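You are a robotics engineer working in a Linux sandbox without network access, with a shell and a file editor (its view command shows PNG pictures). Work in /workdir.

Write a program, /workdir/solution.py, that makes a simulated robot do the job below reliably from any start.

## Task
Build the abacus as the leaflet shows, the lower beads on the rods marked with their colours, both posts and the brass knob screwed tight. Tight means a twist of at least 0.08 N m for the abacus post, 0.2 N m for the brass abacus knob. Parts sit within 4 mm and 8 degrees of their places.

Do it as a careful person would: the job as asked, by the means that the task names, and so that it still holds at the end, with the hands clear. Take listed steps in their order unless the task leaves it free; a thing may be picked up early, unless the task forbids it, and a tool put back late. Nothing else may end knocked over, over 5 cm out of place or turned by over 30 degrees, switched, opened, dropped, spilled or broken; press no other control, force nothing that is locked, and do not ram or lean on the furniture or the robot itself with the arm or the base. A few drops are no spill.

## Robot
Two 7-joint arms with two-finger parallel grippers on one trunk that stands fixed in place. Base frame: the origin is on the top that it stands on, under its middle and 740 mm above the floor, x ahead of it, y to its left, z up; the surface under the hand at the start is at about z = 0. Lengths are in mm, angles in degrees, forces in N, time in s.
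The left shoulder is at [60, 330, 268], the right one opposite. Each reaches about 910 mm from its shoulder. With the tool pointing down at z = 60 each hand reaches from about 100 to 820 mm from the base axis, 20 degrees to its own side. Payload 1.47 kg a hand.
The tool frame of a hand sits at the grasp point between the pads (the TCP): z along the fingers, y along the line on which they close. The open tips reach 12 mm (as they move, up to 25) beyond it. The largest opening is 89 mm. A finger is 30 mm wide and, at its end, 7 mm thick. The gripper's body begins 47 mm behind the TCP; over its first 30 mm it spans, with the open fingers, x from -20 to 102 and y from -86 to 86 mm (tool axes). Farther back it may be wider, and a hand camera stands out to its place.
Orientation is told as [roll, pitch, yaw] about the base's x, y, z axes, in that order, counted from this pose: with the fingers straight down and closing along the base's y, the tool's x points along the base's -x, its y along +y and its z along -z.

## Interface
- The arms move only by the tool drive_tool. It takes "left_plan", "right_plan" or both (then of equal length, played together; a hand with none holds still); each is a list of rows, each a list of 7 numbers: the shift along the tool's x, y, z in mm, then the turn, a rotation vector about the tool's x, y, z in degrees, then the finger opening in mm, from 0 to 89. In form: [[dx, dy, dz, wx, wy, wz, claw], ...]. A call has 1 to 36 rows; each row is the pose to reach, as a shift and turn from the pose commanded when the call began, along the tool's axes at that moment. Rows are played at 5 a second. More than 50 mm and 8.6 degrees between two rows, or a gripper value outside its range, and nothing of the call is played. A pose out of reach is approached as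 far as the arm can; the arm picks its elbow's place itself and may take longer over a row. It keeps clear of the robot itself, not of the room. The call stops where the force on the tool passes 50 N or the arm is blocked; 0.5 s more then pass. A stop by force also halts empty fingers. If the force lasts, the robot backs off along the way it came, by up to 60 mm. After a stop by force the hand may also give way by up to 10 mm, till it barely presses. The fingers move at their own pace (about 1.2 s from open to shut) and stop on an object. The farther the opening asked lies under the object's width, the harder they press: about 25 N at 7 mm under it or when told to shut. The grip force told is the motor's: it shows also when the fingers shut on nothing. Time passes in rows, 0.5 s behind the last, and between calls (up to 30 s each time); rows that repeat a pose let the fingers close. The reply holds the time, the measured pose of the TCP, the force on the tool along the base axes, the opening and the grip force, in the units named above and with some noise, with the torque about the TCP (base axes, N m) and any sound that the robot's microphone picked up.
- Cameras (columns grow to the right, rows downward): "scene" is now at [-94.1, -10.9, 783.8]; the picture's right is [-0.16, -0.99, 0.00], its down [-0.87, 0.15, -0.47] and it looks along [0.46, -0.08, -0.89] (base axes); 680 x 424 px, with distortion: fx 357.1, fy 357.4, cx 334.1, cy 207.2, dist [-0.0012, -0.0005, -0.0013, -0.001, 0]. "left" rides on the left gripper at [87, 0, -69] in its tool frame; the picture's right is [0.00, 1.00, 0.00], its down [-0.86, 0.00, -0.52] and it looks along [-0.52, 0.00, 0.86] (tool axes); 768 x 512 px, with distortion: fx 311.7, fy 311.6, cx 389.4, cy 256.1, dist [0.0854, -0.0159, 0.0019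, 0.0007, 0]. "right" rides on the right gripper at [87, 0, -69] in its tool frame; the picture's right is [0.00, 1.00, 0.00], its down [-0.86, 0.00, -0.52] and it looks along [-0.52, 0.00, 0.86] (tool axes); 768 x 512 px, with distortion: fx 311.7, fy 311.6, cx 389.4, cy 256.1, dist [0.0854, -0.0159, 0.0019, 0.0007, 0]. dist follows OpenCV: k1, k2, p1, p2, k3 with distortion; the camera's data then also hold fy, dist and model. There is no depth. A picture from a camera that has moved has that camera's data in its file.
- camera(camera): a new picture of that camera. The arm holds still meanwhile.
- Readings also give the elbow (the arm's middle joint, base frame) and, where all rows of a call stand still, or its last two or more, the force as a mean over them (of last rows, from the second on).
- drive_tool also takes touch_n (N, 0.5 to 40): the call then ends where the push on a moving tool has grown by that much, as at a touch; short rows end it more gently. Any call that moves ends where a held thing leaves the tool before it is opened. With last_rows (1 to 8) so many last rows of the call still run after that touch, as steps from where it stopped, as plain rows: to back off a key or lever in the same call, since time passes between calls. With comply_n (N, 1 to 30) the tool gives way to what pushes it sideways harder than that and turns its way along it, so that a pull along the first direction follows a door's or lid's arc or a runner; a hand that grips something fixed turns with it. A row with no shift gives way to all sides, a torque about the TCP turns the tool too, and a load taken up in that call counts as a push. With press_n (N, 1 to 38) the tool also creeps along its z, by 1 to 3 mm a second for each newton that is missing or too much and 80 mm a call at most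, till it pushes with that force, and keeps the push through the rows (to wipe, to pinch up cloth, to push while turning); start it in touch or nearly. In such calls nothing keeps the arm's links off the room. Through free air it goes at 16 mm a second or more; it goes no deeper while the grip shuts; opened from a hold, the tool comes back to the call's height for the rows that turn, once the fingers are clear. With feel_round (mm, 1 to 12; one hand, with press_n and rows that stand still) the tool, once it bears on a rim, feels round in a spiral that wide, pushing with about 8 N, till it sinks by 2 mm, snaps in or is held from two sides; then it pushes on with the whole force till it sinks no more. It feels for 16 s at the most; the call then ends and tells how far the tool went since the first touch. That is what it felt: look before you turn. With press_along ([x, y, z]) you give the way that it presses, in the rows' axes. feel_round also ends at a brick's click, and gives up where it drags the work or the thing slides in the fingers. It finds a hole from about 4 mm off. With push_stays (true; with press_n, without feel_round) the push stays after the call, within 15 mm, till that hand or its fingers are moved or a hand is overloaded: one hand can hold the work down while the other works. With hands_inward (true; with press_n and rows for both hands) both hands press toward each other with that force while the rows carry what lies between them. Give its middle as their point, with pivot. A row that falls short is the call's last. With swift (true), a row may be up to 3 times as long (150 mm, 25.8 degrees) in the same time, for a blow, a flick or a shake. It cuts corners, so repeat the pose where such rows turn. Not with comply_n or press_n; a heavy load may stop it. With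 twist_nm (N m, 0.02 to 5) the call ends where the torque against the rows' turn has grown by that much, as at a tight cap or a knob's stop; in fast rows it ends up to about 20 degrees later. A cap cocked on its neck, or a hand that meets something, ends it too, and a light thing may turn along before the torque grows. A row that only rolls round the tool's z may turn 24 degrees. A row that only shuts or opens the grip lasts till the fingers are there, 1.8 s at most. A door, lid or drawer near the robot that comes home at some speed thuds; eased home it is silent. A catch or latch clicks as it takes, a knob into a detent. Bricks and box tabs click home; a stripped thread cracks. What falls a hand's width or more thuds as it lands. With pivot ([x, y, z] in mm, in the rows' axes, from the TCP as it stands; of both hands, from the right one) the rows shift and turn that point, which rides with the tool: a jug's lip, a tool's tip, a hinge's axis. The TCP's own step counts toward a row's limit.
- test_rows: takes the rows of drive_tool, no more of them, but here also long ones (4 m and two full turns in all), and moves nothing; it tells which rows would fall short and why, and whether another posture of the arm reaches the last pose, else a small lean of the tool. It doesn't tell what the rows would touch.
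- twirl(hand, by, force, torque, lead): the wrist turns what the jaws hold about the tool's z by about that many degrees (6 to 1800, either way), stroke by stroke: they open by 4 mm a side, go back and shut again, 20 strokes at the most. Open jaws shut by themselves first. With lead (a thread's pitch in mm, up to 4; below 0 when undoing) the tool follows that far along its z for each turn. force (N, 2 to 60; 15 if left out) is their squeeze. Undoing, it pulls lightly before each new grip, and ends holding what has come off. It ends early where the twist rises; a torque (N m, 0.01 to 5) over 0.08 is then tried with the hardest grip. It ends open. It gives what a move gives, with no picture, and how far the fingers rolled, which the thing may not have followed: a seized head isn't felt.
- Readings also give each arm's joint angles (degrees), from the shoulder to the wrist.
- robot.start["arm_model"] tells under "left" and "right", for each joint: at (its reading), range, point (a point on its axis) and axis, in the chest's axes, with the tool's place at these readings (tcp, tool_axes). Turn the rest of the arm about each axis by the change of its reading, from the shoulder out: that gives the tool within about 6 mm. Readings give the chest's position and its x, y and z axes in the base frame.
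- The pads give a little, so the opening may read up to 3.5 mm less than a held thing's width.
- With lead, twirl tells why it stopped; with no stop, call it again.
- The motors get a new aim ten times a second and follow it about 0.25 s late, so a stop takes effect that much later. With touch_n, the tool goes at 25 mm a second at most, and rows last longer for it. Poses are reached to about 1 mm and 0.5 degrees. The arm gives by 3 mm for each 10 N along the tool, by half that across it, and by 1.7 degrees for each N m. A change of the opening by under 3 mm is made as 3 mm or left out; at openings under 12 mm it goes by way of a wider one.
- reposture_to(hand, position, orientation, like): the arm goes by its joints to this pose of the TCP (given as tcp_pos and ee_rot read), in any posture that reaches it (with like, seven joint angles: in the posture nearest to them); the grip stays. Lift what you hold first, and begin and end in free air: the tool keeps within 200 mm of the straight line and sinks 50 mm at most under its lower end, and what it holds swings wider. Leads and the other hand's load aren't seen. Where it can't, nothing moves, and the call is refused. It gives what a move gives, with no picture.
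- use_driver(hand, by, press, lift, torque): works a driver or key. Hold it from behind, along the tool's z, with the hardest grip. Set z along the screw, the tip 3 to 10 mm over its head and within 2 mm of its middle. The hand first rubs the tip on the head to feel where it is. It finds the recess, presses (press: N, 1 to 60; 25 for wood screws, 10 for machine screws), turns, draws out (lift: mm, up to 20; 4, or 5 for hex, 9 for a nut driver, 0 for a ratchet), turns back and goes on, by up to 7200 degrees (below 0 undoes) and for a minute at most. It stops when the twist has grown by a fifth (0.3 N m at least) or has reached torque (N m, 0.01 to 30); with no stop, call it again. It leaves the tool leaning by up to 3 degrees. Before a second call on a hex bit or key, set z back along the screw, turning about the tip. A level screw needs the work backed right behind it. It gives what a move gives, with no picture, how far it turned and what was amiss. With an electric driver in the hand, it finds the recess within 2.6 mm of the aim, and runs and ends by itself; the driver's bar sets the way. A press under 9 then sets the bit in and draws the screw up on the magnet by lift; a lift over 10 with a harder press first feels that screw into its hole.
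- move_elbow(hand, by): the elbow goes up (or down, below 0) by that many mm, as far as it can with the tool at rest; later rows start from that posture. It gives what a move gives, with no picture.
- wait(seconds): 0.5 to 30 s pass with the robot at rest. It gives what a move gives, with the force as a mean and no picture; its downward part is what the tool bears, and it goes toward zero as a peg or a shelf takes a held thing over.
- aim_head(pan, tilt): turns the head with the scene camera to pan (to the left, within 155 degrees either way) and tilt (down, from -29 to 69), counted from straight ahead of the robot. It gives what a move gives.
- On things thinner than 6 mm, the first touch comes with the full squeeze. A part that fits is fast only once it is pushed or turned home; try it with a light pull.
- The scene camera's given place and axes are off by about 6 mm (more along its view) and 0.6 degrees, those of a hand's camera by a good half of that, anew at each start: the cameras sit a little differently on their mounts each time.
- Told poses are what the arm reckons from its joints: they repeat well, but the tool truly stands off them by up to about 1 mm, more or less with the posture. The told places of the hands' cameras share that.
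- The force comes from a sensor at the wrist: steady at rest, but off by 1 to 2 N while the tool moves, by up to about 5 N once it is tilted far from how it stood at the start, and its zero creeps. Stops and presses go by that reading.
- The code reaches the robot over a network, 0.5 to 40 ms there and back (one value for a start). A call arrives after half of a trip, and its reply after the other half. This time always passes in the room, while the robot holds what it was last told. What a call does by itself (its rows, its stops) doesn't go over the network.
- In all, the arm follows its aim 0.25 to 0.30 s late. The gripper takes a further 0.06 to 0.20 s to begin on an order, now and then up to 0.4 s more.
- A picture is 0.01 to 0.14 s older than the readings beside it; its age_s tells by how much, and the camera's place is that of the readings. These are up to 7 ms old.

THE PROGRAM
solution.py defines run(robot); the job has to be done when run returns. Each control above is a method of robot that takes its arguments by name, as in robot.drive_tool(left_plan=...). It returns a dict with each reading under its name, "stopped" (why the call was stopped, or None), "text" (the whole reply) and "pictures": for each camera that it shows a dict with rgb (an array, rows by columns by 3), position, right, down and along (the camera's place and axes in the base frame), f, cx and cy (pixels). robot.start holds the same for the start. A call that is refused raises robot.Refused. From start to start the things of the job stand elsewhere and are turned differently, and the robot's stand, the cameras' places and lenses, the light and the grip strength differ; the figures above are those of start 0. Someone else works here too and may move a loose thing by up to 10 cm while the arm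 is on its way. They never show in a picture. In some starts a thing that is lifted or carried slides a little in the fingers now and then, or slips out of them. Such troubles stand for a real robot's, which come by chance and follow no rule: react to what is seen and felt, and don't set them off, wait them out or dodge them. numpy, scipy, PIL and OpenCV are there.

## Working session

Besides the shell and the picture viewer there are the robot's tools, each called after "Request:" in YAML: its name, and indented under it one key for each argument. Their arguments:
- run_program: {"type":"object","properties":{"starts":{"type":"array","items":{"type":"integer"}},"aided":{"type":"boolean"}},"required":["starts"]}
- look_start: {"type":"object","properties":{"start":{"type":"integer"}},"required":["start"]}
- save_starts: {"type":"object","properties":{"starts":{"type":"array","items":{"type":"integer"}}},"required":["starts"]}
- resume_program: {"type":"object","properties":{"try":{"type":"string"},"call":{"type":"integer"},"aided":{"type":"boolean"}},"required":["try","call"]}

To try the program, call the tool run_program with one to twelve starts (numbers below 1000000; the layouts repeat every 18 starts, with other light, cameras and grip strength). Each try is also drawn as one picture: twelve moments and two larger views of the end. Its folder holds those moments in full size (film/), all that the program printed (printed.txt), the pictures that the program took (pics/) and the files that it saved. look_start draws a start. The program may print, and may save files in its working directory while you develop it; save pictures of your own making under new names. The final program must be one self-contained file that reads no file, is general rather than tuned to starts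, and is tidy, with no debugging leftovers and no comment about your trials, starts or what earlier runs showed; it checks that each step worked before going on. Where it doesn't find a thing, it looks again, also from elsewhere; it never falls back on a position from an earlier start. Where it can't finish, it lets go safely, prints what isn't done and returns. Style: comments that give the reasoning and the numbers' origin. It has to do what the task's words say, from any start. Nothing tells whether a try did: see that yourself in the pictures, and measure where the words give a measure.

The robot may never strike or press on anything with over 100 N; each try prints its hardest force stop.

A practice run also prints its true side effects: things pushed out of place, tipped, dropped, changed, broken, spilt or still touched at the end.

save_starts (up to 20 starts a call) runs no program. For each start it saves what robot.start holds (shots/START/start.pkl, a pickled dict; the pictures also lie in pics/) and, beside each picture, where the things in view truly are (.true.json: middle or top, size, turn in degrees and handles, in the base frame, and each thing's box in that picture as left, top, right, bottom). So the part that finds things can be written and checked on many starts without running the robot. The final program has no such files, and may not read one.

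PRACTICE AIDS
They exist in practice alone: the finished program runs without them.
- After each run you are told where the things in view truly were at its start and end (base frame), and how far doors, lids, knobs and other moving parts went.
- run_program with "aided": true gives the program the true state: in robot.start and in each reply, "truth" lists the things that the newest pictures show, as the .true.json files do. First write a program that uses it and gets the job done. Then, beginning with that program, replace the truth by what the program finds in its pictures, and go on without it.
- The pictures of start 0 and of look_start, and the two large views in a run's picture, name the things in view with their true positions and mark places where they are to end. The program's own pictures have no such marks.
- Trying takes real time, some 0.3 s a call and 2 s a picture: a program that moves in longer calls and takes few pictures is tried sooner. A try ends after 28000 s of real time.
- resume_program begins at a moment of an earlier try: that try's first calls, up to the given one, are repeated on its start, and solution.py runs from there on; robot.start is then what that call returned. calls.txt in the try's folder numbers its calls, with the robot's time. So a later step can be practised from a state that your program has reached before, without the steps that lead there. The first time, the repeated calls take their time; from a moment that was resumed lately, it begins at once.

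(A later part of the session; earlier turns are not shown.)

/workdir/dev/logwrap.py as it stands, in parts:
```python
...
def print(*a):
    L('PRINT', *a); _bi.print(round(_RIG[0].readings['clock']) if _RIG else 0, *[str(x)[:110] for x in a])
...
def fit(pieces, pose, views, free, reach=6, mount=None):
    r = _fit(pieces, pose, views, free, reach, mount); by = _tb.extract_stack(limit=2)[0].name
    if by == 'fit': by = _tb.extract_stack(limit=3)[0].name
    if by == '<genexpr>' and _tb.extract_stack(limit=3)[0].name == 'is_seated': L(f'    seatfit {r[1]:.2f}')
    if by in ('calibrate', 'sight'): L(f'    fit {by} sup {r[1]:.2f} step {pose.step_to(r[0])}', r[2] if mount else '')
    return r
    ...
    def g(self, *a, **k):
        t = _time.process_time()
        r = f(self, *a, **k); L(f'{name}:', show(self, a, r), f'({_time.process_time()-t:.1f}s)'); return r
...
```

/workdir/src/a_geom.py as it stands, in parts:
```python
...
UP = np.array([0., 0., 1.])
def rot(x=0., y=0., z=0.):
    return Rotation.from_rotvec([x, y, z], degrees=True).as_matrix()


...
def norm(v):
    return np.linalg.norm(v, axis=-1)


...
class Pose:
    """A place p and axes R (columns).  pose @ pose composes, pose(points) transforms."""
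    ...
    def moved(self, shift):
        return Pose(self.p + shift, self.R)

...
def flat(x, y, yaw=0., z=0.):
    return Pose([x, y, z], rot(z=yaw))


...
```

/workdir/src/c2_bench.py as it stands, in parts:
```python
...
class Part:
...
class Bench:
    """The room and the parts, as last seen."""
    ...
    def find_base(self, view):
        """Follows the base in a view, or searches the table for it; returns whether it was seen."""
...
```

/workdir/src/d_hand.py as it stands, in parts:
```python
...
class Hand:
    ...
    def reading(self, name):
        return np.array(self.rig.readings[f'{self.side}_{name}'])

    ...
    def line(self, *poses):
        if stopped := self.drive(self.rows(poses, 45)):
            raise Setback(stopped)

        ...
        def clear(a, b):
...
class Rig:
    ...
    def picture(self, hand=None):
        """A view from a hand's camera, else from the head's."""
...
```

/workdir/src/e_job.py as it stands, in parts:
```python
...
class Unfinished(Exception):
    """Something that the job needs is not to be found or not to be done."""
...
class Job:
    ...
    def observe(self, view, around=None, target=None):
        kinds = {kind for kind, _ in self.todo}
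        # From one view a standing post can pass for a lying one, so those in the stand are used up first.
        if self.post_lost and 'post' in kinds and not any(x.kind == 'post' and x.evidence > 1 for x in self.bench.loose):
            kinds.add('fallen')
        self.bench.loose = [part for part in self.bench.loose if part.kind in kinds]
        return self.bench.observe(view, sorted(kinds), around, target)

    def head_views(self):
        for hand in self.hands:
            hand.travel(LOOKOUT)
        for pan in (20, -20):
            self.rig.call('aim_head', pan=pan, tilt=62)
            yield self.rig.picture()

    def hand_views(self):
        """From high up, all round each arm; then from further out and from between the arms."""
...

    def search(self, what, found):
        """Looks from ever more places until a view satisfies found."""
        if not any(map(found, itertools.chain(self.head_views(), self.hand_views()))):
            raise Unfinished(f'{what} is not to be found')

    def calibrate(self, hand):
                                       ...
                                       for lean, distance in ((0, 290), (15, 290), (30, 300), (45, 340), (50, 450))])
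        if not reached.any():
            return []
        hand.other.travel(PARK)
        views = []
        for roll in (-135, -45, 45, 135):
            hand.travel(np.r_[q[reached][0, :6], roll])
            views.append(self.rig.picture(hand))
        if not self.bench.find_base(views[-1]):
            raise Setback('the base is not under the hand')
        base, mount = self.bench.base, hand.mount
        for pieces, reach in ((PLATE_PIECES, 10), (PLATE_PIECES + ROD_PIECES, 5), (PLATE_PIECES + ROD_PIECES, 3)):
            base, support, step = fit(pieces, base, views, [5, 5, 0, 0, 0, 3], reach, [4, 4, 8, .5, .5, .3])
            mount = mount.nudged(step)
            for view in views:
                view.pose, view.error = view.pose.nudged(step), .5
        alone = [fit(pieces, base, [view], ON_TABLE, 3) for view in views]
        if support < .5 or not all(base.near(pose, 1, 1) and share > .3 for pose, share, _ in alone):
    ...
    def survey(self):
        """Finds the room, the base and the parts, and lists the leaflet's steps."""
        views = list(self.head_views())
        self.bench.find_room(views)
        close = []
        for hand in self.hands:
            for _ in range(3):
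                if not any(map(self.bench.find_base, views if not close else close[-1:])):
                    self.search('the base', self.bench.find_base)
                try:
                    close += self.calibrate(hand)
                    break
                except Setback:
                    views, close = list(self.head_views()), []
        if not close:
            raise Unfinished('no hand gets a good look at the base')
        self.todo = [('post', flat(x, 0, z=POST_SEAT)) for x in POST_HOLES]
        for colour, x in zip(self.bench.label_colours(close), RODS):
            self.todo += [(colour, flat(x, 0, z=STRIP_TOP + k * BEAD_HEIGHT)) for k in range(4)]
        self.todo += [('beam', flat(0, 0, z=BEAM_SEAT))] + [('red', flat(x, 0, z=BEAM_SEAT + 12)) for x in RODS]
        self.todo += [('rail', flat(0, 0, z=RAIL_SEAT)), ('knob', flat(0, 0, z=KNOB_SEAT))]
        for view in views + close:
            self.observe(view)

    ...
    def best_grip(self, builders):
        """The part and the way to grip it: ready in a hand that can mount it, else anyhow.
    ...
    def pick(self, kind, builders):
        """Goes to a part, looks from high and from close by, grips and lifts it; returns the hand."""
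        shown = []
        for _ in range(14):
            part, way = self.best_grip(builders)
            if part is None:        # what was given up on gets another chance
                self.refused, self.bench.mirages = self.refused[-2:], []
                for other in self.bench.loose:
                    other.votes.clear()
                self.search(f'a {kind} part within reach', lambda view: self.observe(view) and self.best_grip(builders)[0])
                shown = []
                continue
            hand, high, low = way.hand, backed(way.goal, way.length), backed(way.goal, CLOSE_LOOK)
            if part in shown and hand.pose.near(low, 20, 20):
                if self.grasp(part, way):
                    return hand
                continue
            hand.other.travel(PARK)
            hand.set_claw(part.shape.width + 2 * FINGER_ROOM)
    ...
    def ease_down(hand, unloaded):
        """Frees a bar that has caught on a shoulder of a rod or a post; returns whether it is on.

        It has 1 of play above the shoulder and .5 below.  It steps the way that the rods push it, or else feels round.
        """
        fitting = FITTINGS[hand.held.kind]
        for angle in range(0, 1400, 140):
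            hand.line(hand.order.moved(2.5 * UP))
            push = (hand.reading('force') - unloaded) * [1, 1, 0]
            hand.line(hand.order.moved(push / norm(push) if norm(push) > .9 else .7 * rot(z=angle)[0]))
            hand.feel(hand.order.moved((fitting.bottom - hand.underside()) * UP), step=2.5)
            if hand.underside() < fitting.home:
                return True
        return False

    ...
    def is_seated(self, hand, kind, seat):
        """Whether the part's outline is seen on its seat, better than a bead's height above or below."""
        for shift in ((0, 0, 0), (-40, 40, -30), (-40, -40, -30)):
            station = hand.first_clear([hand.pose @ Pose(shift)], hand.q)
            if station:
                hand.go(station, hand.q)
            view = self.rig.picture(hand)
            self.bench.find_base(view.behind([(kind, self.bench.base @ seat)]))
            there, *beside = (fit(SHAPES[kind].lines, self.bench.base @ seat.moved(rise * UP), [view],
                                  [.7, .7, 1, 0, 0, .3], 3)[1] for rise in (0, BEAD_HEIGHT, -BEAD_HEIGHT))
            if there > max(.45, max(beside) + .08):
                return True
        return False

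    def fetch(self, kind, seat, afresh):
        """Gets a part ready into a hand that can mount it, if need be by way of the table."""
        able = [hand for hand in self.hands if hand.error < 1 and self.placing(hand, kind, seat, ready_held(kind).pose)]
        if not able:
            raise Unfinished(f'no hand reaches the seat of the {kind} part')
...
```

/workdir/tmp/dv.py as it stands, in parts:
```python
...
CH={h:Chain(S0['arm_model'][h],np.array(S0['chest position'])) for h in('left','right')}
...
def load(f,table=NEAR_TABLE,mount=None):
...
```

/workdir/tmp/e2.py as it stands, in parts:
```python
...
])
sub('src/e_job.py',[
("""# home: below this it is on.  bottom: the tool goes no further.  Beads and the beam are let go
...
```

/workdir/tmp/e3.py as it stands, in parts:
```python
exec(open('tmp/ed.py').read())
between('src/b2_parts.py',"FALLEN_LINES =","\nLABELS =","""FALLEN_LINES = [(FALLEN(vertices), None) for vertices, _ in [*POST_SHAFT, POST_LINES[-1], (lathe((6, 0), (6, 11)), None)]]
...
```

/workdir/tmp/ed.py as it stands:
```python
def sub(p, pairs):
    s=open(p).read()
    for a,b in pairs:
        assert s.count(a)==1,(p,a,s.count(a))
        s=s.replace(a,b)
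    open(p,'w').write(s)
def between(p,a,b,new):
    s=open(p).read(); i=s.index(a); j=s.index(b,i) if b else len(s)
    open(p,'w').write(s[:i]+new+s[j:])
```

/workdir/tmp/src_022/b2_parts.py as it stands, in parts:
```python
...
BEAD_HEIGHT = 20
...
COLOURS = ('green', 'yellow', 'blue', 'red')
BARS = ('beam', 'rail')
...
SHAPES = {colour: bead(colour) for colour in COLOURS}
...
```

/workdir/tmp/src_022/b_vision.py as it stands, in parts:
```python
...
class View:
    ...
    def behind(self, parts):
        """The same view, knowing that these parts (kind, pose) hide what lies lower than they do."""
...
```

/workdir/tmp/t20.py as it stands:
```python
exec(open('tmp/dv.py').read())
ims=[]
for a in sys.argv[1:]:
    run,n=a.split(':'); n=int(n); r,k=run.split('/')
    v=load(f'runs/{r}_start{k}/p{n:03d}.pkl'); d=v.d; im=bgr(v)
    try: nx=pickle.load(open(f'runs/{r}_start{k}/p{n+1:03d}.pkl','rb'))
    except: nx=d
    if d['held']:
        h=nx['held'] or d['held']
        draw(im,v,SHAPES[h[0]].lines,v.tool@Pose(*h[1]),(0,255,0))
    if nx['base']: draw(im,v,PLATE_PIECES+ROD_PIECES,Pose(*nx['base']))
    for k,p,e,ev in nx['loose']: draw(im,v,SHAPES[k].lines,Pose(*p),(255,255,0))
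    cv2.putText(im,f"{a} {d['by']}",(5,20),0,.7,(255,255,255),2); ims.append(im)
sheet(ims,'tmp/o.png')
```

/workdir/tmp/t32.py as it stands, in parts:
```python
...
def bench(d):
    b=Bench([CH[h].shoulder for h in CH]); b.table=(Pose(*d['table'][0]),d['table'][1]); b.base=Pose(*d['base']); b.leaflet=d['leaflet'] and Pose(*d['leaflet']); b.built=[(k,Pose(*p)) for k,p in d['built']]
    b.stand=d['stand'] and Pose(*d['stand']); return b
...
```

```bash
cd /workdir && grep -n "PIC\|find_base\|PRINT\|seatfit\|is_seated\|fit calib" runs/025_start42/log.txt | cut -c1-150 | sed -n 1,60p; echo ...; grep -n "PIC\|find_base\|PRINT\|seatfit\|is_seated\|insert" runs/025_start42/log.txt | cut -c1-150 | grep -A24 "insert: rail"
```

```text
4:    9.5   PIC 1 scene head_views
6:   12.1   PIC 2 scene head_views
10:   12.1 find_base: True [ 359.  -203.3    0. ][  0.    0.  -87.7] (0.1s)
13:   19.2   PIC 3 left calibrate
15:   22.9   PIC 4 left calibrate
17:   26.5   PIC 5 left calibrate
19:   30.1   PIC 6 left calibrate
24:   30.1 find_base: False [ 359.  -203.3    0. ][  0.    0.  -87.7] (0.1s)
28:   38.7   PIC 7 scene head_views
30:   41.2   PIC 8 scene head_views
32:   41.2 find_base: True [ 359.  -203.3    0. ][  0.    0.  -87.7] (0.0s)
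35:   48.1   PIC 9 left calibrate
37:   51.7   PIC 10 left calibrate
39:   55.3   PIC 11 left calibrate
41:   59.0   PIC 12 left calibrate
46:   59.0 find_base: False [ 359.  -203.3    0. ][  0.    0.  -87.7] (0.1s)
50:   67.5   PIC 13 scene head_views
52:   70.1   PIC 14 scene head_views
54:   70.1 find_base: True [ 359.  -203.3    0. ][  0.    0.  -87.7] (0.0s)
57:   76.9   PIC 15 left calibrate
59:   80.6   PIC 16 left calibrate
61:   84.2   PIC 17 left calibrate
63:   87.8   PIC 18 left calibrate
68:   87.8 find_base: False [ 359.  -203.3    0. ][  0.    0.  -87.7] (0.2s)
72:   96.5   PIC 19 scene head_views
74:   99.0   PIC 20 scene head_views
76:   99.0 find_base: True [ 359.  -203.3    0. ][  0.    0.  -87.7] (0.0s)
79:  106.0   PIC 21 right calibrate
81:  109.6   PIC 22 right calibrate
83:  113.2   PIC 23 right calibrate
85:  116.9   PIC 24 right calibrate
88:  116.9 find_base: True [ 348. -197.    0.][  0.    0.  -87.6] (0.1s)
89:  116.9     fit calibrate sup 0.69 step [-1.1 -3.   0.   0.   0.  -0. ] [ 3.8 -2.2  2.3 -0.2 -0.  -0.1]
90:  116.9     fit calibrate sup 0.79 step [ 0.1 -0.1  0.   0.   0.   0. ] [-0.9  0.1 -0.2  0.   0.1  0. ]
91:  116.9     fit calibrate sup 0.79 step [0. 0. 0. 0. 0. 0.] [-0.  0. -0.  0.  0. -0.]
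92:  116.9     fit calibrate sup 0.92 step [ 0.  -0.1  0.   0.   0.  -0.1] 
93:  116.9     fit calibrate sup 0.69 step [-0.1  0.2  0.   0.   0.   0.1] 
94:  116.9     fit calibrate sup 0.65 step [ 0.1 -0.3  0.   0.   0.  -0. ] 
95:  116.9     fit calibrate sup 0.89 step [-0.1  0.1  0.   0.   0.   0. ] 
106:  127.3   PIC 25 right pick
109:  128.9   PIC 26 right sight
111:  134.2   PIC 27 right sight
119:  149.9   PIC 28 right measure
121:  149.9 find_base: True [ 344.9 -196.2    0. ][  0.    0.  -87.6] (0.0s)
124:  152.5   PIC 29 right measure
126:  152.5 find_base: True [ 344.9 -196.1    0. ][  0.    0.  -87.6] (0.0s)
168:  272.3   PIC 30 left pick
175:  282.9   PIC 31 scene head_views
182:  291.6   PIC 32 left pick
189:  302.1   PIC 33 scene head_views
196:  310.8   PIC 34 left pick
203:  321.3   PIC 35 scene head_views
210:  329.6   PIC 36 left pick
217:  340.1   PIC 37 scene head_views
224:  348.6   PIC 38 left pick
231:  358.9   PIC 39 scene head_views
238:  367.5   PIC 40 left pick
245:  378.2   PIC 41 scene head_views
252:  386.8   PIC 42 left pick
259:  397.0   PIC 43 scene head_views
...
395:  604.9 insert: rail at [  0.1  -0.1 180.5][ 0.1  0.1 -0.1] (0.0s)
398:  608.8   PIC 58 right is_seated
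403:  608.8 find_base: True [ 351.3 -195.1    0. ][  0.    0.  -87.3] (0.2s)
404:  608.8     seatfit 0.21
405:  608.8     seatfit 0.17
406:  608.8     seatfit 0.03
408:  611.1   PIC 59 right is_seated
416:  611.1 find_base: False [ 351.3 -195.1    0. ][  0.    0.  -87.3] (0.3s)
417:  611.1     seatfit 0.20
418:  611.1     seatfit 0.55
419:  611.1     seatfit 0.14
421:  613.5   PIC 60 right is_seated
426:  613.5 find_base: False [ 351.3 -195.1    0. ][  0.    0.  -87.3] (0.2s)
427:  613.5     seatfit 0.17
428:  613.5     seatfit 0.17
429:  613.5     seatfit 0.10
430:  613.5 is_seated: False (0.9s)
431:  613.5 PRINT Trying again: the rail part is not on its seat
436:  621.1   PIC 61 scene head_views
440:  623.9   PIC 62 scene head_views
445:  630.8   PIC 63 left hand_views
449:  635.4   PIC 64 left hand_views
453:  640.0   PIC 65 left hand_views
458:  647.7   PIC 66 right hand_views
462:  652.1   PIC 67 right hand_views
```

```bash
cd /workdir && cat > tmp/t60.py <<'E'
exec(open('tmp/dv.py').read())
def bench_of(d):
    b=Bench([CH[h].shoulder for h in('left','right')])
    b.table=(Pose(*d['table'][0]),d['table'][1])
    for k in('base','leaflet','stand'): setattr(b,k,Pose(*d[k]) if d[k] else None)
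    b.built=[(k,Pose(*p)) for k,p in d['built']]
    b.loose=[Part(k,Pose(*p),e,ev) for k,p,e,ev in d['loose']]
    return b
def ps(p): return f"{p.p[0]:.1f},{p.p[1]:.1f},{p.yaw:.1f}"
if __name__=='__main__':
  for a in sys.argv[1:]:
    run,n=a.split(':'); r,k=run.split('/')
    v=load(f'runs/{r}_start{k}/p{int(n):03d}.pkl'); b=bench_of(v.d)
    fb=b.fit_base
    def spy(view,pose,reach):
        r=fb(view,pose,reach); print('   ',ps(pose),'->',ps(r[0]),f'{r[1]:.2f}'); return r
    b.fit_base=spy
    print(a,v.error,'before',ps(b.base) if b.base else None); print('  ',b.find_base(v),ps(b.base))
E
python3 tmp/t60.py 025/42:3 025/42:4 025/42:5 025/42:6 025/42:58 025/42:59; python3 tmp/t20.py 025/42:3 025/42:6 025/42:58 025/42:59
```

```text
025/42:3 6.0 before 359.0,-203.3,-87.7
    359.0,-203.3,-87.7 -> 347.4,-200.9,-87.9 0.86
   True 347.4,-200.9,-87.9
025/42:4 6.0 before 359.0,-203.3,-87.7
    359.0,-203.3,-87.7 -> 348.2,-192.3,-87.9 0.88
   True 348.2,-192.3,-87.9
025/42:5 6.0 before 359.0,-203.3,-87.7
    359.0,-203.3,-87.7 -> 356.6,-203.5,-86.1 0.17
    345.4,-191.2,-90.0 -> 342.5,-192.6,-90.4 0.47
    345.4,-200.2,-90.0 -> 342.6,-192.6,-90.4 0.48
    345.4,-182.2,-90.0 -> 342.7,-192.7,-90.3 0.46
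   True 342.6,-192.6,-90.4
025/42:6 6.0 before 359.0,-203.3,-87.7
    359.0,-203.3,-87.7 -> 360.7,-200.8,-92.3 0.16
    345.4,-197.2,-90.0 -> 341.3,-201.3,-90.7 0.40
    345.4,-206.2,-90.0 -> 341.3,-201.2,-90.7 0.40
    345.4,-188.2,-90.0 -> 346.0,-200.7,-88.2 0.42
   False 359.0,-203.3,-87.7
025/42:58 0.5 before 344.1,-195.6,-87.3
    344.1,-195.6,-87.3 -> 344.6,-195.4,-87.4 0.40
    345.4,-191.2,-90.0 -> 346.7,-194.7,-90.0 0.29
    345.4,-200.2,-90.0 -> 344.6,-195.4,-87.4 0.37
    345.4,-182.2,-90.0 -> 344.2,-188.8,-87.4 0.24
   False 344.1,-195.6,-87.3
025/42:59 0.5 before 351.3,-195.1,-87.3
    351.3,-195.1,-87.3 -> 352.9,-194.9,-87.8 0.36
    327.4,-203.2,-45.0 -> 327.5,-202.5,-45.9 0.17
    333.8,-209.5,-45.0 -> 333.1,-210.0,-44.8 0.16
    321.1,-196.8,-45.0 -> 320.9,-196.6,-45.7 0.17
    321.4,-323.2,-108.0 -> 321.7,-328.3,-111.3 0.10
    318.7,-331.7,-108.0 -> 322.2,-333.3,-110.8 0.09
    324.2,-314.6,-108.0 -> 324.7,-315.1,-108.4 0.09
   False 351.3,-195.1,-87.3
```

View /workdir/tmp/o.png

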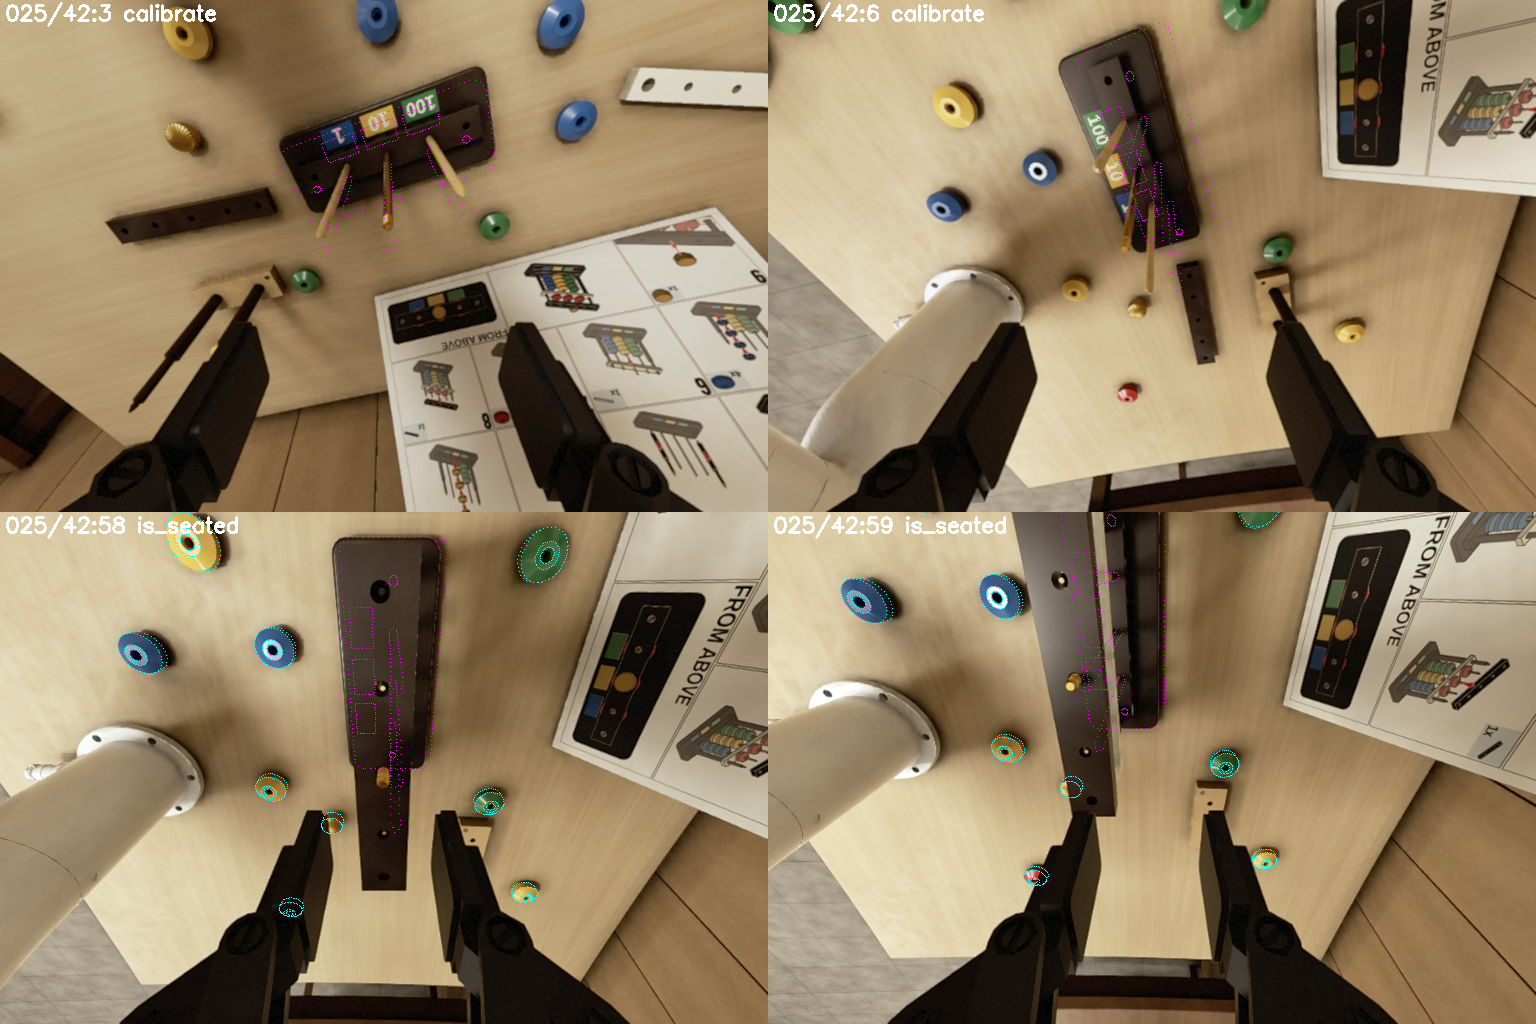

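```bash
cd /workdir && ls -d runs/025*; for k in $(ls -d runs/025*); do echo $k; grep -B45 "insert: beam" $k/log.txt | awk '/measure: /{buf=""} {buf=buf"\n"$0} END{print buf}' | grep "drive\* \|insert" | grep "STOP\|insert" | sed -E 's/q\[.*\]//; s/STOP.*//' | cut -c1-100 | tail -9; done 2>&1 | head -80
```

```text
runs/025_start26
runs/025_start30
runs/025_start32
runs/025_start35
runs/025_start38
runs/025_start42
runs/025_start43
runs/025_start46
runs/025_start26
  370.1 insert: beam at [ -0.5   0.2 144.1][ -0.1  -0.1 179.9] (0.0s)
runs/025_start30
  397.6 insert: beam at [  2.1  -0.3 144.4][  0.    0.  179.9] (0.0s)
runs/025_start32
  375.5 insert: beam at [ -0.   -0.4 143.5][-0.  -0.2 -0.1] (0.0s)
runs/025_start35
  383.4 insert: beam at [  0.8   1.1 144. ][-0.1 -0.1 -0. ] (0.0s)
runs/025_start38
  354.7 insert: beam at [  0.    0.3 143.9][  -0.2   -0.1 -179.9] (0.0s)
runs/025_start42
  575.2 insert: beam at [ -0.1   0.3 143.6][-0.1 -0.   0.1] (0.0s)
runs/025_start43
  425.5 insert: beam at [ -0.2   0.5 143.5][   0.1    0.  -179.9] (0.0s)
runs/025_start46
  380.9 insert: beam at [ -0.1  -0.7 144.2][ 0.1 -0.  -0.1] (0.0s)
```

```bash
cd /workdir && cat tmp/x_bars.py; for k in 30 35 43; do echo $k; grep -B40 "insert: rail" runs/025_start$k/log.txt | awk '/measure: /{buf=""} {buf=buf"\n"$0} END{print buf}' | grep "drive\|insert" | sed -E 's/q\[.*\]//; s/STOP.*/STOP/' | cut -c1-110 | tail -22; done 2>&1 | head -80
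```

```text
# dev only: no beads, and the bars are aimed a little off
_sv=Job.survey
def _sv2(self):
    _sv(self); self.todo=[x for x in self.todo if x[0] not in COLOURS]; self.keep=[x for x in self.bench.loose if x.kind in COLOURS]
Job.survey=_sv2
_ob=Job.observe
def _ob2(self,view,around=None,target=None):
    todo=self.todo; self.todo=todo+[(c,None) for c in COLOURS]
    try: return _ob(self,view,around,target)
    finally: self.todo=todo
Job.observe=_ob2
_ins=Job.insert
def _ins2(self,hand,kind,seat,yaw):
    if kind in BARS:
        rng=np.random.default_rng(int(abs(hand.pose.p[0]*1000))); a=rng.uniform(0,6.28)
        self.bench.base=self.bench.base@flat(.8*np.cos(a),.8*np.sin(a),rng.normal(0,.3))
    return _ins(self,hand,kind,seat,yaw)
Job.insert=_ins2
30
  422.2   drive_  r [409.5, -77.6, 258.3] [0.1, 0.3, 90.8] g30.0 F[-0.3, 0.5, -1.2]     
  422.9   drive_  r [409.3, -77.1, 242.6] [0.1, 0.3, 90.8] g30.0 F[-0.1, 0.3, -0.8]     
  424.1   drive_* r [409.5, -77.3, 236.0] [0.2, 0.3, 90.8] g30.0 F[0.3, 0.6, -0.9]     
  425.5   drive_* r [410.0, -77.2, 232.4] [0.2, 0.3, 90.8] g30.0 F[0.3, 0.2, -0.3]   STOP
  426.2   drive_  r [409.7, -77.4, 234.9] [0.1, 0.3, 90.8] g30.0 F[-0.2, 0.4, -1.2]     
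  426.9   drive_  r [409.4, -77.4, 242.3] [0.1, 0.3, 90.8] g30.0 F[0.1, 0.7, -1.2]     
  427.7   drive_  r [409.2, -78.5, 242.1] [0.1, 0.3, 90.7] g30.0 F[-0.3, 0.5, -0.7]     
  428.8   drive_* r [409.3, -78.2, 235.5] [0.2, 0.3, 90.8] g30.0 F[0.1, 0.4, -1.2]     
  431.0   drive_* r [409.6, -78.3, 220.3] [0.2, 0.3, 90.8] g30.0 F[-0.3, 0.2, -0.3]   STOP
  431.8   drive_  r [409.4, -78.8, 222.3] [0.2, 0.3, 90.8] g30.0 F[-0.2, 0.4, -1.2]     
  432.5   drive_  r [410.6, -78.4, 222.4] [0.2, 0.4, 90.7] g30.0 F[-0.7, -0.8, -0.9]     
  433.8   drive_* r [410.5, -78.4, 220.5] [0.2, 0.3, 90.8] g30.0 F[-0.4, 0.0, -0.6]   STOP
  434.5   drive_  r [410.3, -78.5, 223.0] [0.1, 0.3, 90.8] g30.0 F[0.1, 0.6, -1.0]     
  435.2   drive_  r [410.3, -78.5, 223.0] [0.1, 0.3, 90.8] g30.0 F[0.1, 0.4, -1.3]     
  437.6   drive_* r [410.0, -78.7, 206.5] [0.1, 0.1, 90.7] g30.0 F[-0.5, 0.3, 0.1]   STOP
  437.6 insert: rail at [  1.2   0.6 180.2][  0.1  -0.1 179.9] (0.0s)
35
  412.4   drive_  l [418.8, 151.9, 259.9] [0.2, 0.1, -83.6] g30.0 F[-0.5, 1.2, -0.5]     
  413.9   drive_  l [420.2, 151.4, 244.0] [0.2, 0.1, -83.6] g30.0 F[-1.0, 1.1, 0.0]     
  415.1   drive_* l [419.9, 152.0, 237.5] [0.1, 0.1, -83.6] g30.0 F[-0.7, 0.8, -0.3]     
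  418.6   drive_* l [420.2, 151.9, 207.4] [0.1, 0.2, -83.6] g30.0 F[-0.8, 0.9, 1.0]   STOP
  418.6 insert: rail at [  0.1   0.5 179.6][ 0.1  0.1 -0.2] (0.0s)
43
  450.8   drive_  r [407.6, -100.8, 259.3] [0.0, -0.1, 91.5] g30.0 F[0.4, -1.2, -0.4]     
  451.6   drive_  r [407.2, -99.9, 243.2] [0.0, -0.1, 91.5] g30.0 F[0.3, -1.3, -0.6]     
  452.8   drive_* r [406.7, -100.7, 237.3] [0.1, -0.1, 91.5] g30.0 F[0.6, -1.0, -0.5]     
  456.4   drive_* r [407.0, -99.6, 206.6] [0.1, 0.0, 91.9] g30.0 F[-0.4, -1.7, 0.5]   STOP
  456.4 insert: rail at [ -0.5  -0.2 179.8][   0.1    0.  -179.9] (0.0s)
```

```bash
cd /workdir && cat > tmp/t61.py <<'E'
import re,sys,glob,numpy as np
np.set_printoptions(suppress=True,precision=1)
for d in sorted(glob.glob(f'runs/{sys.argv[1]}_*')):
    L=open(d+'/log.txt').read().split('\n')
    for i,l in enumerate(L):
        if re.search(r'insert: (beam|rail)',l):
            j=max(k for k in range(i) if 'measure:' in L[k])
            rows=[]
            for x in L[j+1:i]:
                m=re.search(r'drive_(.) . (\[.*?\]) (\[.*?\]) g.*? F(\[.*?\])',x)
                if m: rows.append((m[1],np.array(eval(m[2])),np.array(eval(m[4])),'STOP' in x))
            if len(rows)<9: continue
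            fin=rows[-1][1]; un=rows[1][2]
            print(d,l.split()[2],'yaw',re.search(r'\] \[.*?, .*?, (.*?)\]',L[i-1])[1])
            for k,(t,p,f,s) in enumerate(rows[:-1]):
                if s: print('    stop off',p[:2]-fin[:2],f'z{p[2]:.0f}','F',f-un,' lifted',rows[k+1][1][:2]-fin[:2],'F',(rows[k+1][2]-un)[:2])
E
python3 tmp/t61.py 025
```

```text
runs/025_start26 beam yaw 86.6
    stop off [ 0.4 -0.4] z221 F [-0.3  0.   0.8]  lifted [ 0.2 -0.3] F [-0.1  0.3]
    stop off [ 0.5 -0.1] z221 F [-0.6  0.2  1. ]  lifted [ 0.3 -0.3] F [-0.3  0.7]
    stop off [ 0.2 -0.5] z221 F [-0.6  1.1  1. ]  lifted [-0.7 -0.3] F [0.3 3.1]
    stop off [0.3 0.1] z221 F [-0.4  0.9  0.3]  lifted [ 0.1 -0.3] F [-0.3  0.1]
runs/025_start30 beam yaw 90.4
    stop off [0.5 2.1] z232 F [0.4 0.2 1.2]  lifted [0.6 1.9] F [0.4 0.3]
    stop off [0.4 1. ] z220 F [ 0.  -0.1  1.2]  lifted [0.5 1.1] F [ 0.4 -1.5]
runs/025_start30 rail yaw 90.7
    stop off [0.  1.5] z232 F [ 0.4 -0.1  0.5]  lifted [-0.3  1.3] F [-0.1  0.1]
    stop off [-0.4  0.4] z220 F [-0.2 -0.1  0.5]  lifted [-0.6 -0.1] F [-0.1  0.1]
    stop off [0.5 0.3] z220 F [-0.3 -0.3  0.2]  lifted [0.3 0.2] F [0.2 0.3]
runs/025_start32 beam yaw -88.4
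    stop off [0.6 0.3] z220 F [-1.2 -0.2  0.3]  lifted [0.4 0. ] F [-0.1  0.3]
    stop off [0.6 0. ] z220 F [-2.1  0.4  0.9]  lifted [0.6 0.3] F [-1.  -1.2]
    stop off [ 0.5 -0.3] z221 F [-1.4  0.2  0.8]  lifted [ 0.4 -0.3] F [-0.1  0.5]
    stop off [0.5 0.2] z220 F [-0.9 -0.1  0.4]  lifted [0.  0.3] F [-0.1  0.6]
    stop off [ 0.5 -0.1] z220 F [-1.1  0.1  0.2]  lifted [ 0.5 -0.1] F [0.  0.2]
    stop off [0.6 0. ] z220 F [-0.4  0.3  0.5]  lifted [ 0.1 -0.4] F [0.1 0.6]
runs/025_start46 beam yaw -84.4
    stop off [0.7 0.1] z224 F [-0.6  0.3  1.2]  lifted [ 0.4 -0.1] F [-0.1  0.5]
    stop off [ 1.1 -0.8] z224 F [-2.   0.1  1.1]  lifted [ 1.6 -0.3] F [-2.1  0.1]
    stop off [0.6 0.3] z224 F [-0.4  0.3  1.2]  lifted [ 0.3 -0.7] F [-0.1  0.2]
    stop off [0.8 0.5] z223 F [-0.3  0.3  1.1]  lifted [0.4 0.5] F [-0.1  0.2]
    stop off [0.6 0.1] z224 F [-1.1  0.5  0.8]  lifted [0.6 0.1] F [-0.3  0.2]
    stop off [0.6 0. ] z224 F [-0.5  0.4  1.2]  lifted [0.4 0.1] F [-0.1  0.3]
    stop off [0.5 0.3] z224 F [-0.3  0.5  1.1]  lifted [0.8 0.1] F [-1.3  0. ]
runs/025_start46 rail yaw 95.6
    stop off [0.8 0.8] z233 F [-0.8 -0.3  1.3]  lifted [1.  0.9] F [-0.1  0.2]
    stop off [ 1.7 -0.7] z234 F [-0.6 -0.3  1.3]  lifted [ 1.4 -0.7] F [-0.1  0.2]
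    stop off [1. 1.] z233 F [-0.4 -0.5  1. ]  lifted [0.9 1. ] F [-0.2  0.1]
    stop off [2.  0.1] z234 F [-0.5 -0.3  1.3]  lifted [2.1 0. ] F [-0.1  0. ]
```

```bash
cd /workdir && cp -r src tmp/src_025 && cat > tmp/e1.py <<'E'
exec(open('tmp/ed.py').read())
sub('src/e_job.py',[
('''    def search(self, what, found):
        """Looks from ever more places until a view satisfies found."""
        if not any(map(found, itertools.chain(self.head_views(), self.hand_views()))):
            raise Unfinished(f'{what} is not to be found')
''','''    def search(self, found):
        """Looks from ever more places until a view satisfies found; returns whether one did."""
        return any(map(found, itertools.chain(self.head_views(), self.hand_views())))

    def look_for_base(self):
        if not self.search(self.bench.find_base):
            raise Unfinished('the base is not to be found')

    def look_for_part(self, kind, builders):
        """Grips that were given up on get another chance; so do parts, where no other is found."""
        self.refused = self.refused[-2:]
        for part in self.bench.loose:
            part.votes.clear()
        for _ in range(2):
            if self.search(lambda view: self.observe(view) and self.best_grip(builders)[0]):
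                return
            self.bench.mirages = []
        raise Unfinished(f'no {kind} part is to be found within reach')
'''),
("        if not self.bench.find_base(views[-1]):\n","        if not any(map(self.bench.find_base, views)):\n"),
("""                    self.search('the base', self.bench.find_base)
                try:""","""                    self.look_for_base()
                try:"""),
("""            self.search('the base', self.bench.find_base)
            return False""","""            self.look_for_base()
            return False"""),
('''            if part is None:        # what was given up on gets another chance
                self.refused, self.bench.mirages = self.refused[-2:], []
                for other in self.bench.loose:
                    other.votes.clear()
                self.search(f'a {kind} part within reach', lambda view: self.observe(view) and self.best_grip(builders)[0])
''','''            if part is None:
                self.look_for_part(kind, builders)
'''),
('''            hand.line(hand.order.moved(2.5 * UP))
            push = (hand.reading('force') - unloaded) * [1, 1, 0]
            hand.line(hand.order.moved(push / norm(push) if norm(push) > .9 else .7 * rot(z=angle)[0]))
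''','''            push = (hand.reading('force') - unloaded) * [1, 1, 0]
            hand.line(hand.order.moved(2.5 * UP))
            hand.line(hand.order.moved(.8 * (push / norm(push) if norm(push) > .3 else rot(z=angle)[0])))
'''),
('''            view = self.rig.picture(hand)
            self.bench.find_base(view.behind([(kind, self.bench.base @ seat)]))
            there, *beside = (fit(SHAPES[kind].lines, self.bench.base @ seat.moved(rise * UP), [view],
                                  [.7, .7, 1, 0, 0, .3], 3)[1] for rise in (0, BEAD_HEIGHT, -BEAD_HEIGHT))
            if there > max(.45, max(beside) + .08):
                return True
        return False
''','''            view = self.rig.picture(hand)
            self.bench.find_base(view.behind([(kind, before @ seat)]))
            # The base may have been nudged; or the part hides so much of it that it is misjudged.
            after, self.bench.base = self.bench.base, before
            for base in (before, after):
                there, *beside = (fit(SHAPES[kind].lines, base @ seat.moved(rise * UP), [view],
                                      [.7, .7, 1, 0, 0, .3], 3)[1] for rise in (0, BEAD_HEIGHT, -BEAD_HEIGHT))
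                if there > max(.45, max(beside) + .08):
                    self.bench.base = base
                    return True
        return False
'''),
('''        for shift in ((0, 0, 0), (-40, 40, -30), (-40, -40, -30)):
''','''        before = self.bench.base
        for shift in ((0, 0, 0), (-40, 40, -30), (-40, -40, -30), (50, -50, 0)):
'''),
])
E
python3 tmp/e1.py && cat > tmp/t62.py <<'E'
# offline: seat check margins with the base as known before / as found in the view
import sys; args=sys.argv[1:]; __name__='x'
exec(open('tmp/t60.py').read())
import re
res=[]
for d in sum((sorted(glob.glob(f'runs/{a}_*')) for a in args),[]):
    L=open(d+'/log.txt').read().split('\n'); kind=None
    for i,l in enumerate(L):
        m=re.search(r'insert: (\w+) at',l)
        if m: kind=m[1]; first=True
        m=re.search(r'PIC (\d+) \w+ is_seated',l)
        if not m: continue
        nxt=next((x for x in L[i:] if 'is_seated:' in x),'')
        done=next((x for x in L[i:] if 'mount: DONE' in x),None)
        if done is None or f'DONE {kind}' not in done: continue
        if kind in COLOURS and (i%3): continue
        seat=Pose(np.array([float(x) for x in re.search(r'\[(.*?)\]',done)[1].split()]))
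        v=load(f'{d}/p{int(m[1]):03d}.pkl'); b=bench_of(v.d); before=b.base
        b.find_base(v.behind([(kind,before@seat)])); out=[]
        for base in(before,b.base):
            t,*o=(fit(SHAPES[kind].lines,base@seat.moved(r*UP),[v],[.7,.7,1,0,0,.3],3)[1] for r in(0,20,-20)); out+=[t,max(o)]
        ok=[out[0]>max(.45,out[1]+.08),out[2]>max(.45,out[3]+.08)]; res.append((kind in BARS,*ok))
        if not all(ok) or 'False' in nxt: print(d,m[1],kind,seat.p,np.array(out),ok,'said',nxt.split()[2],f'moved {norm(before.p-b.base.p):.1f}')
print(Counter(map(lambda r:tuple(map(bool,r)),res)))
E
timeout 550 python3 tmp/t62.py 024 025
```

```text
Counter({(False, True, True): 58, (True, True, True): 36})
```

```bash
cd /workdir && grep -n "is_seated" runs/024_start35/log.txt | tail -5 | cut -c1-80; cat > tmp/t63.py <<'E'
import sys; __name__='x'
exec(open('tmp/t60.py').read())
for d,ns in (('runs/025_start42',(58,59,60)),('runs/024_start35',eval(sys.argv[1]))):
    before=None
    for n in ns:
        v=load(f'{d}/p{n:03d}.pkl'); before=before or Pose(*v.d['base'])
        print(d,n,np.array([fit(SHAPES['rail'].lines,before@flat(0,0,z=180+r),[v],[.7,.7,1,0,0,.3],3)[1] for r in(0,20,-20)]))
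E
N=$(grep "PIC.*is_seated" runs/024_start35/log.txt | tail -3 | awk '{printf $3","}'); python3 tmp/t63.py "($N)"
```

```text
910: 1026.5 is_seated: True (0.1s)
1011: 1136.6   PIC 112 left is_seated
1018: 1138.7   PIC 113 left is_seated
1025: 1140.7   PIC 114 left is_seated
1031: 1140.7 is_seated: False (0.3s)
runs/025_start42 58 [0.7 0.3 0.2]
runs/025_start42 59 [0.94 0.4  0.17]
runs/025_start42 60 [0.86 0.42 0.4 ]
runs/024_start35 112 [0.32 0.86 0.14]
runs/024_start35 113 [0.35 0.92 0.16]
runs/024_start35 114 [0.49 0.86 0.13]
```

```bash
cd /workdir && cat src/a_geom.py src/c_arm.py; ./mk.sh final; awk 'length>120{print FILENAME": "FNR": "length}' src/*.py; python3 -m pyflakes solution.py 2>&1 | head
```

```text
"""Builds the toy abacus: two posts, twelve lower beads, the beam, three red beads, the rail, the knob.

Every part is found in a survey, measured from close by, gripped, measured again in the fingers
against the base, lowered with a touch guard and looked at once it is in place.  Units: mm, degrees, N.
"""
import contextlib
import copy
import functools
import itertools
from collections import Counter, namedtuple

import cv2
import numpy as np
from scipy.spatial.transform import Rotation

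# ---------------------------------------------------------------------------------- geometry

DOWN = np.diag([-1., 1., -1.])      # the tool's axes at orientation [0, 0, 0]
UP = np.array([0., 0., 1.])


def rot(x=0., y=0., z=0.):
    return Rotation.from_rotvec([x, y, z], degrees=True).as_matrix()


def orthonormal(m):
    u, _, v = np.linalg.svd(np.array(m, float))
    return u @ v


def norm(v):
    return np.linalg.norm(v, axis=-1)


def ramp(x, lo, hi):
    """0 at lo, 1 at hi, linear between."""
    return np.clip((x - lo) / (hi - lo), 0, 1)


class Pose:
    """A place p and axes R (columns).  pose @ pose composes, pose(points) transforms."""

    def __init__(self, p=(0, 0, 0), R=np.eye(3)):
        self.p, self.R = np.array(p, float), R

    def __matmul__(self, other):
        return Pose(self(other.p), self.R @ other.R)

    def __call__(self, points):
        return np.asarray(points, float) @ self.R.T + self.p

    def inv(self):
        return Pose(-self.R.T @ self.p, self.R.T)

    def moved(self, shift):
        return Pose(self.p + shift, self.R)

    def nudged(self, step):
        """Shifted and turned by six numbers in its own axes."""
        return self @ Pose(step[:3], rot(*step[3:]))

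    def step_to(self, other):
        """The six numbers that nudge this pose into the other."""
        way = self.inv() @ other
        return np.r_[way.p, Rotation.from_matrix(way.R).as_rotvec(degrees=True)]

    def near(self, other, distance, angle):
        step = self.step_to(other)
        return norm(step[:3]) < distance and norm(step[3:]) < angle

    def carry(self, balls):
        """Transforms balls, given as rows of x, y, z and radius."""
        return np.c_[self(balls[:, :3]), balls[:, 3]]

    @property
    def yaw(self):
        return np.degrees(np.arctan2(self.R[1, 0], self.R[0, 0]))


def flat(x, y, yaw=0., z=0.):
    return Pose([x, y, z], rot(z=yaw))


def block(length, width, z0, z1, x=0., y=0., corner=0.):
    """An upright prism over a rectangle with round corners: pose, half sizes, corner radius."""
    return Pose([x, y, (z0 + z1) / 2]), np.array([length, width, z1 - z0]) / 2, corner


def drum(diameter, z0, z1, x=0., y=0.):
    return block(diameter, diameter, z0, z1, x, y, diameter / 2)


def corners(prism):
    pose, half, r = prism
    a = np.radians(np.arange(7.5, 360, 15))
    way = np.stack([np.cos(a), np.sin(a)], 1)
    xy = np.sign(way) * (half[:2] - r) + r * way
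    return pose(np.vstack([np.c_[xy, np.full(len(a), z)] for z in (-half[2], half[2])]))


def balls_round(prisms):
    """A row of balls along each prism's longest side that about encloses it."""
    rows = []
    for pose, half, corner in prisms:
        long = half.argmax()
        radius = half[:2].max() + 1.5 if corner else norm(np.delete(half, long)) + 1
        end = max(half[long] - radius / 2, 0) if half[long] > radius else 0
        centres = np.outer(np.linspace(-end, end, int(2 * end / max(radius, 10)) + 1), np.eye(3)[long])
        rows.append(pose.carry(np.c_[centres, np.full(len(centres), radius)]))
    return np.vstack(rows)


def rim_distance(xy, half, r):
    """Signed distance to a rectangle with round corners."""
    d = np.abs(xy) - half + np.asarray(r)[..., None]
    return norm(np.maximum(d, 0)) + np.minimum(d.max(-1), 0) - r


class Solids:
    """Prisms to keep clear of, each with the margin that it asks for."""

    def __init__(self, items=()):
        self.items = list(items)

    def add(self, pose, prisms, margin):
        self.items += [(pose @ own, half, r, margin) for own, half, r in prisms]
        return self

    def distance(self, points):
        """Distance of each point to the nearest prism, less its margin."""
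        points = np.asarray(points, np.float32)
        best = np.full(points.shape[:-1], 1e3, np.float32)
        for pose, half, r, margin in self.items:
            local = np.abs((points - pose.p.astype(np.float32)) @ pose.R.astype(np.float32))
            near = (local < half + margin + 120).all(-1)     # no ball of the robot is this large
            if near.any():
                local = local[near]
                d = np.stack([rim_distance(local[:, :2], half[:2], r), local[:, 2] - half[2]], -1)
                d = norm(np.maximum(d, 0)) + np.minimum(d.max(-1), 0) - margin
                best[near] = np.minimum(best[near], d)
        return best

    def hide(self, eye, point):
        """Whether the line of sight from the eye to the point meets a prism."""
        return self.distance(np.linspace(point, eye, int(norm(eye - point) / 4) + 2)).min() < 0

# -------------------------------------------------------------------------------------- arms

# Balls (x ahead, y inward, z up from the shoulder, radius) round the links of the upright arm,
# by the joint that they follow.  The link lengths are those of arm_model, the girths from pictures.
LINK_BALLS = {
    1: [(0, 0, 0, 62), (0, 62, 0, 62), (0, 68, 70, 55), (0, 60, 135, 58), (0, 0, 140, 58), (0, 0, 210, 52)],
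    2: [(52, 40, 293, 62), (52, -40, 293, 62)],
    3: [(-25, 0, 380, 58), (-25, 0, 450, 52), (-25, 0, 520, 52), (-25, 0, 580, 52)],
    5: [(-25, 25, 635, 50), (-25, -25, 635, 50), (-101, 0, 625, 48), (-101, 0, 670, 44)],
}
UPPER_ARM = 8           # so many of these balls belong to the upper arm

# Balls in the tool's axes round the gripper's body, the box on its back, its camera and its flange.
HAND_BALLS = np.array(
    [(x, y, -61, 15) for x in (-13, 13) for y in (-38, -13, 13, 38)]
    + [(0, y, z, r) for y in (-22, 22) for z, r in ((-80, 33), (-108, 36), (-135, 39))]
    + [(-42, y, z, 17) for y in (-8, 8) for z in (-93, -112)]
    + [(92, 0, -68, 21), (92, 0, -92, 22), (60, 0, -115, 18), (0, 0, -175, 52)], float)

# The head's mast: foot, neck, plate, and the pole that leans back from the plate.
MAST = [drum(96, 0, 55), drum(70, 55, 100), block(184, 56, 98, 112, x=-18),
        (Pose([-66, 0, 462], rot(y=-8.1)), np.array([22., 22., 362.]), 0.)]
COLUMN = [drum(128, 0, 16), drum(108, 0, 268), block(50, 50, 10, 70, x=-70)]
TRUNK_MARGIN = 3
SHUNNED = [drum(108, 48, 268)]      # test_rows shows that the robot keeps its hands 28 from this much of a column

PARK = np.array([0., -10, 0, 35, 0, 40, 0])         # upright, out of the other arm's way
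LOOKOUT = np.array([0., -25, 0, 85, 0, 120, 0])     # the hand points down from 550 above the table


def tip_reach(gap):
    """How far the finger tips stand beyond the TCP: 25 when nearly shut, 12 when wide open."""
    return 25 - 13 * (max(gap - 20, 0) / 69) ** 2


def hand_balls(gap):
    """Balls round the hand at this opening: thin tips, pads, the flaring linkage, then the body."""
    tip, y, knuckle = tip_reach(gap), gap / 2, 40 + .37 * gap
    finger = [(x, y + 3.6, tip - z, 3.7) for x in np.linspace(-11.5, 11.5, 5) for z in (3.7, 9)]
    finger += [(x, y + 6.5, tip - z, 7) for x in (-9, 0, 9) for z in (17, 26, 35, 44)]
    finger += [(0, *at, 15) for at in np.linspace((y + 14, tip - 50), (knuckle, -50), 3)]
    return np.vstack([finger, np.array(finger) * [1, -1, 1, 1], HAND_BALLS])


class Chain:
    """The kinematics of one arm, for many postures at once."""

    def __init__(self, model, chest):
        self.limits = np.array(model['range'], float)
        self.points = np.array(model['point']) + chest
        self.axes = np.array(model['axis']) / norm(model['axis'])[:, None]
        self.tool = Pose(np.array(model['tcp']) + chest, orthonormal(model['tool_axes']).T)
        # Restate the model for the posture with all joints at zero.
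        Rs, ts = self.links(-np.array(model['at'], float))
        self.points = np.einsum('jab,jb->ja', Rs[0], self.points) + ts[0]
        self.axes = np.einsum('jab,jb->ja', Rs[0], self.axes)
        self.tool = Pose(ts[0, 6], Rs[0, 6]) @ self.tool
        self.shoulder = self.points[1]
        inward = np.array([1, -np.sign(self.shoulder[1]), 1])
        self.joint_of = np.array([j for j, balls in LINK_BALLS.items() for _ in balls])
        balls = np.vstack(list(LINK_BALLS.values())).astype(float)
        self.centres, self.radii = self.shoulder + balls[:, :3] * inward, balls[:, 3]

    def links(self, q):
        q = np.atleast_2d(q)
        R, t, Rs, ts = np.tile(np.eye(3), (len(q), 1, 1)), np.zeros((len(q), 3)), [], []
        for j in range(7):
            hinge = R @ self.points[j] + t
            R = R @ Rotation.from_rotvec(np.radians(q[:, j, None]) * self.axes[j]).as_matrix()
            t = hinge - R @ self.points[j]
            Rs.append(R)
            ts.append(t)
        return np.stack(Rs, 1), np.stack(ts, 1)

    def tool_at(self, q):
        Rs, ts = self.links(q)
        return Rs[:, 6] @ self.tool.p + ts[:, 6], Rs[:, 6] @ self.tool.R

    def balls(self, q, on_tool):
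        """Centres (postures x balls x 3) and radii of the links' balls, then of those on the tool."""
        Rs, ts = self.links(q)
        arm = np.einsum('nkab,kb->nka', Rs[:, self.joint_of], self.centres) + ts[:, self.joint_of]
        hand = np.einsum('nab,kb->nka', Rs[:, 6], self.tool(on_tool[:, :3])) + ts[:, 6, None]
        return np.hstack([arm, hand]), np.r_[self.radii, on_tool[:, 3]]

    def solve(self, poses, seed=None, swivel=0.):
        """Joint angles for the poses, and which of them are reached within the joints' ranges.

        From a seed all joints move as little as they can, as the robot's own do on a straight line.
        Without one the third is held, so that the elbow stands above the line to the hand or swivelled.
        """
        p, R = np.array([x.p for x in poses]), np.array([x.R for x in poses])
        if seed is None:
            wrist = p - 247 * R[:, :, 2] - self.shoulder
            q = np.tile([0., 10, swivel, 110, 0, 60, 0], (len(p), 1))
            q[:, 0] = np.degrees(np.arctan2(wrist[:, 1], wrist[:, 0])) * self.axes[0, 2] - swivel
            left = self.tool_at(q)[1].transpose(0, 2, 1) @ R
            q[:, 6] = np.degrees(np.arctan2(left[:, 1, 0], left[:, 0, 0])) * self.axes[6, 2]
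        else:
            q = np.array(np.broadcast_to(seed, (len(p), 7)))
        for _ in range(25):     # damped least squares; 300 mm weigh as much as a radian
            Rs, ts = self.links(q)
            tcp = Rs[:, 6] @ self.tool.p + ts[:, 6]
            turn = Rotation.from_matrix(R @ (Rs[:, 6] @ self.tool.R).transpose(0, 2, 1)).as_rotvec()
            error = np.hstack([(p - tcp) / 300, turn])
            if np.abs(error).max() < 1e-4:
                break
            axes = np.einsum('njab,jb->nja', Rs, self.axes)
            levers = tcp[:, None] - np.einsum('njab,jb->nja', Rs, self.points) - ts
            J = np.concatenate([np.cross(axes, levers) / 300, axes], 2)
            J[:, 2] *= seed is not None
            step = (J @ np.linalg.solve(J.transpose(0, 2, 1) @ J + 2e-3 * np.eye(6), error[..., None]))[..., 0]
            q += np.degrees(step / np.maximum(1, np.abs(step).max(1, keepdims=True) / .5))
        if seed is None:
            q[:, ::2] = (q[:, ::2] + 180) % 360 - 180
        # Near the last joint's stops the arm starts to swing its elbow aside, and a nearly
        # straight elbow leaves no room for corrections.
        spare = np.minimum(q - self.limits[:, 0], self.limits[:, 1] - q)
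        return q, (np.abs(error).max(1) < 2e-3) & (spare > [5, 5, 5, 3, 5, 5, 18]).all(1) & (q[:, 3] > 30)

1657 solution.py
src/b2_parts.py: 99: 122
src/b2_parts.py: 100: 121
src/b_vision.py: 155: 124
src/c2_bench.py: 105: 122
src/c2_bench.py: 160: 123
src/d_hand.py: 238: 121
src/e_job.py: 23: 126
src/e_job.py: 78: 121
src/e_job.py: 286: 123
src/e_job.py: 290: 131
src/e_job.py: 539: 124
python3.13: No module named pyflakes
```

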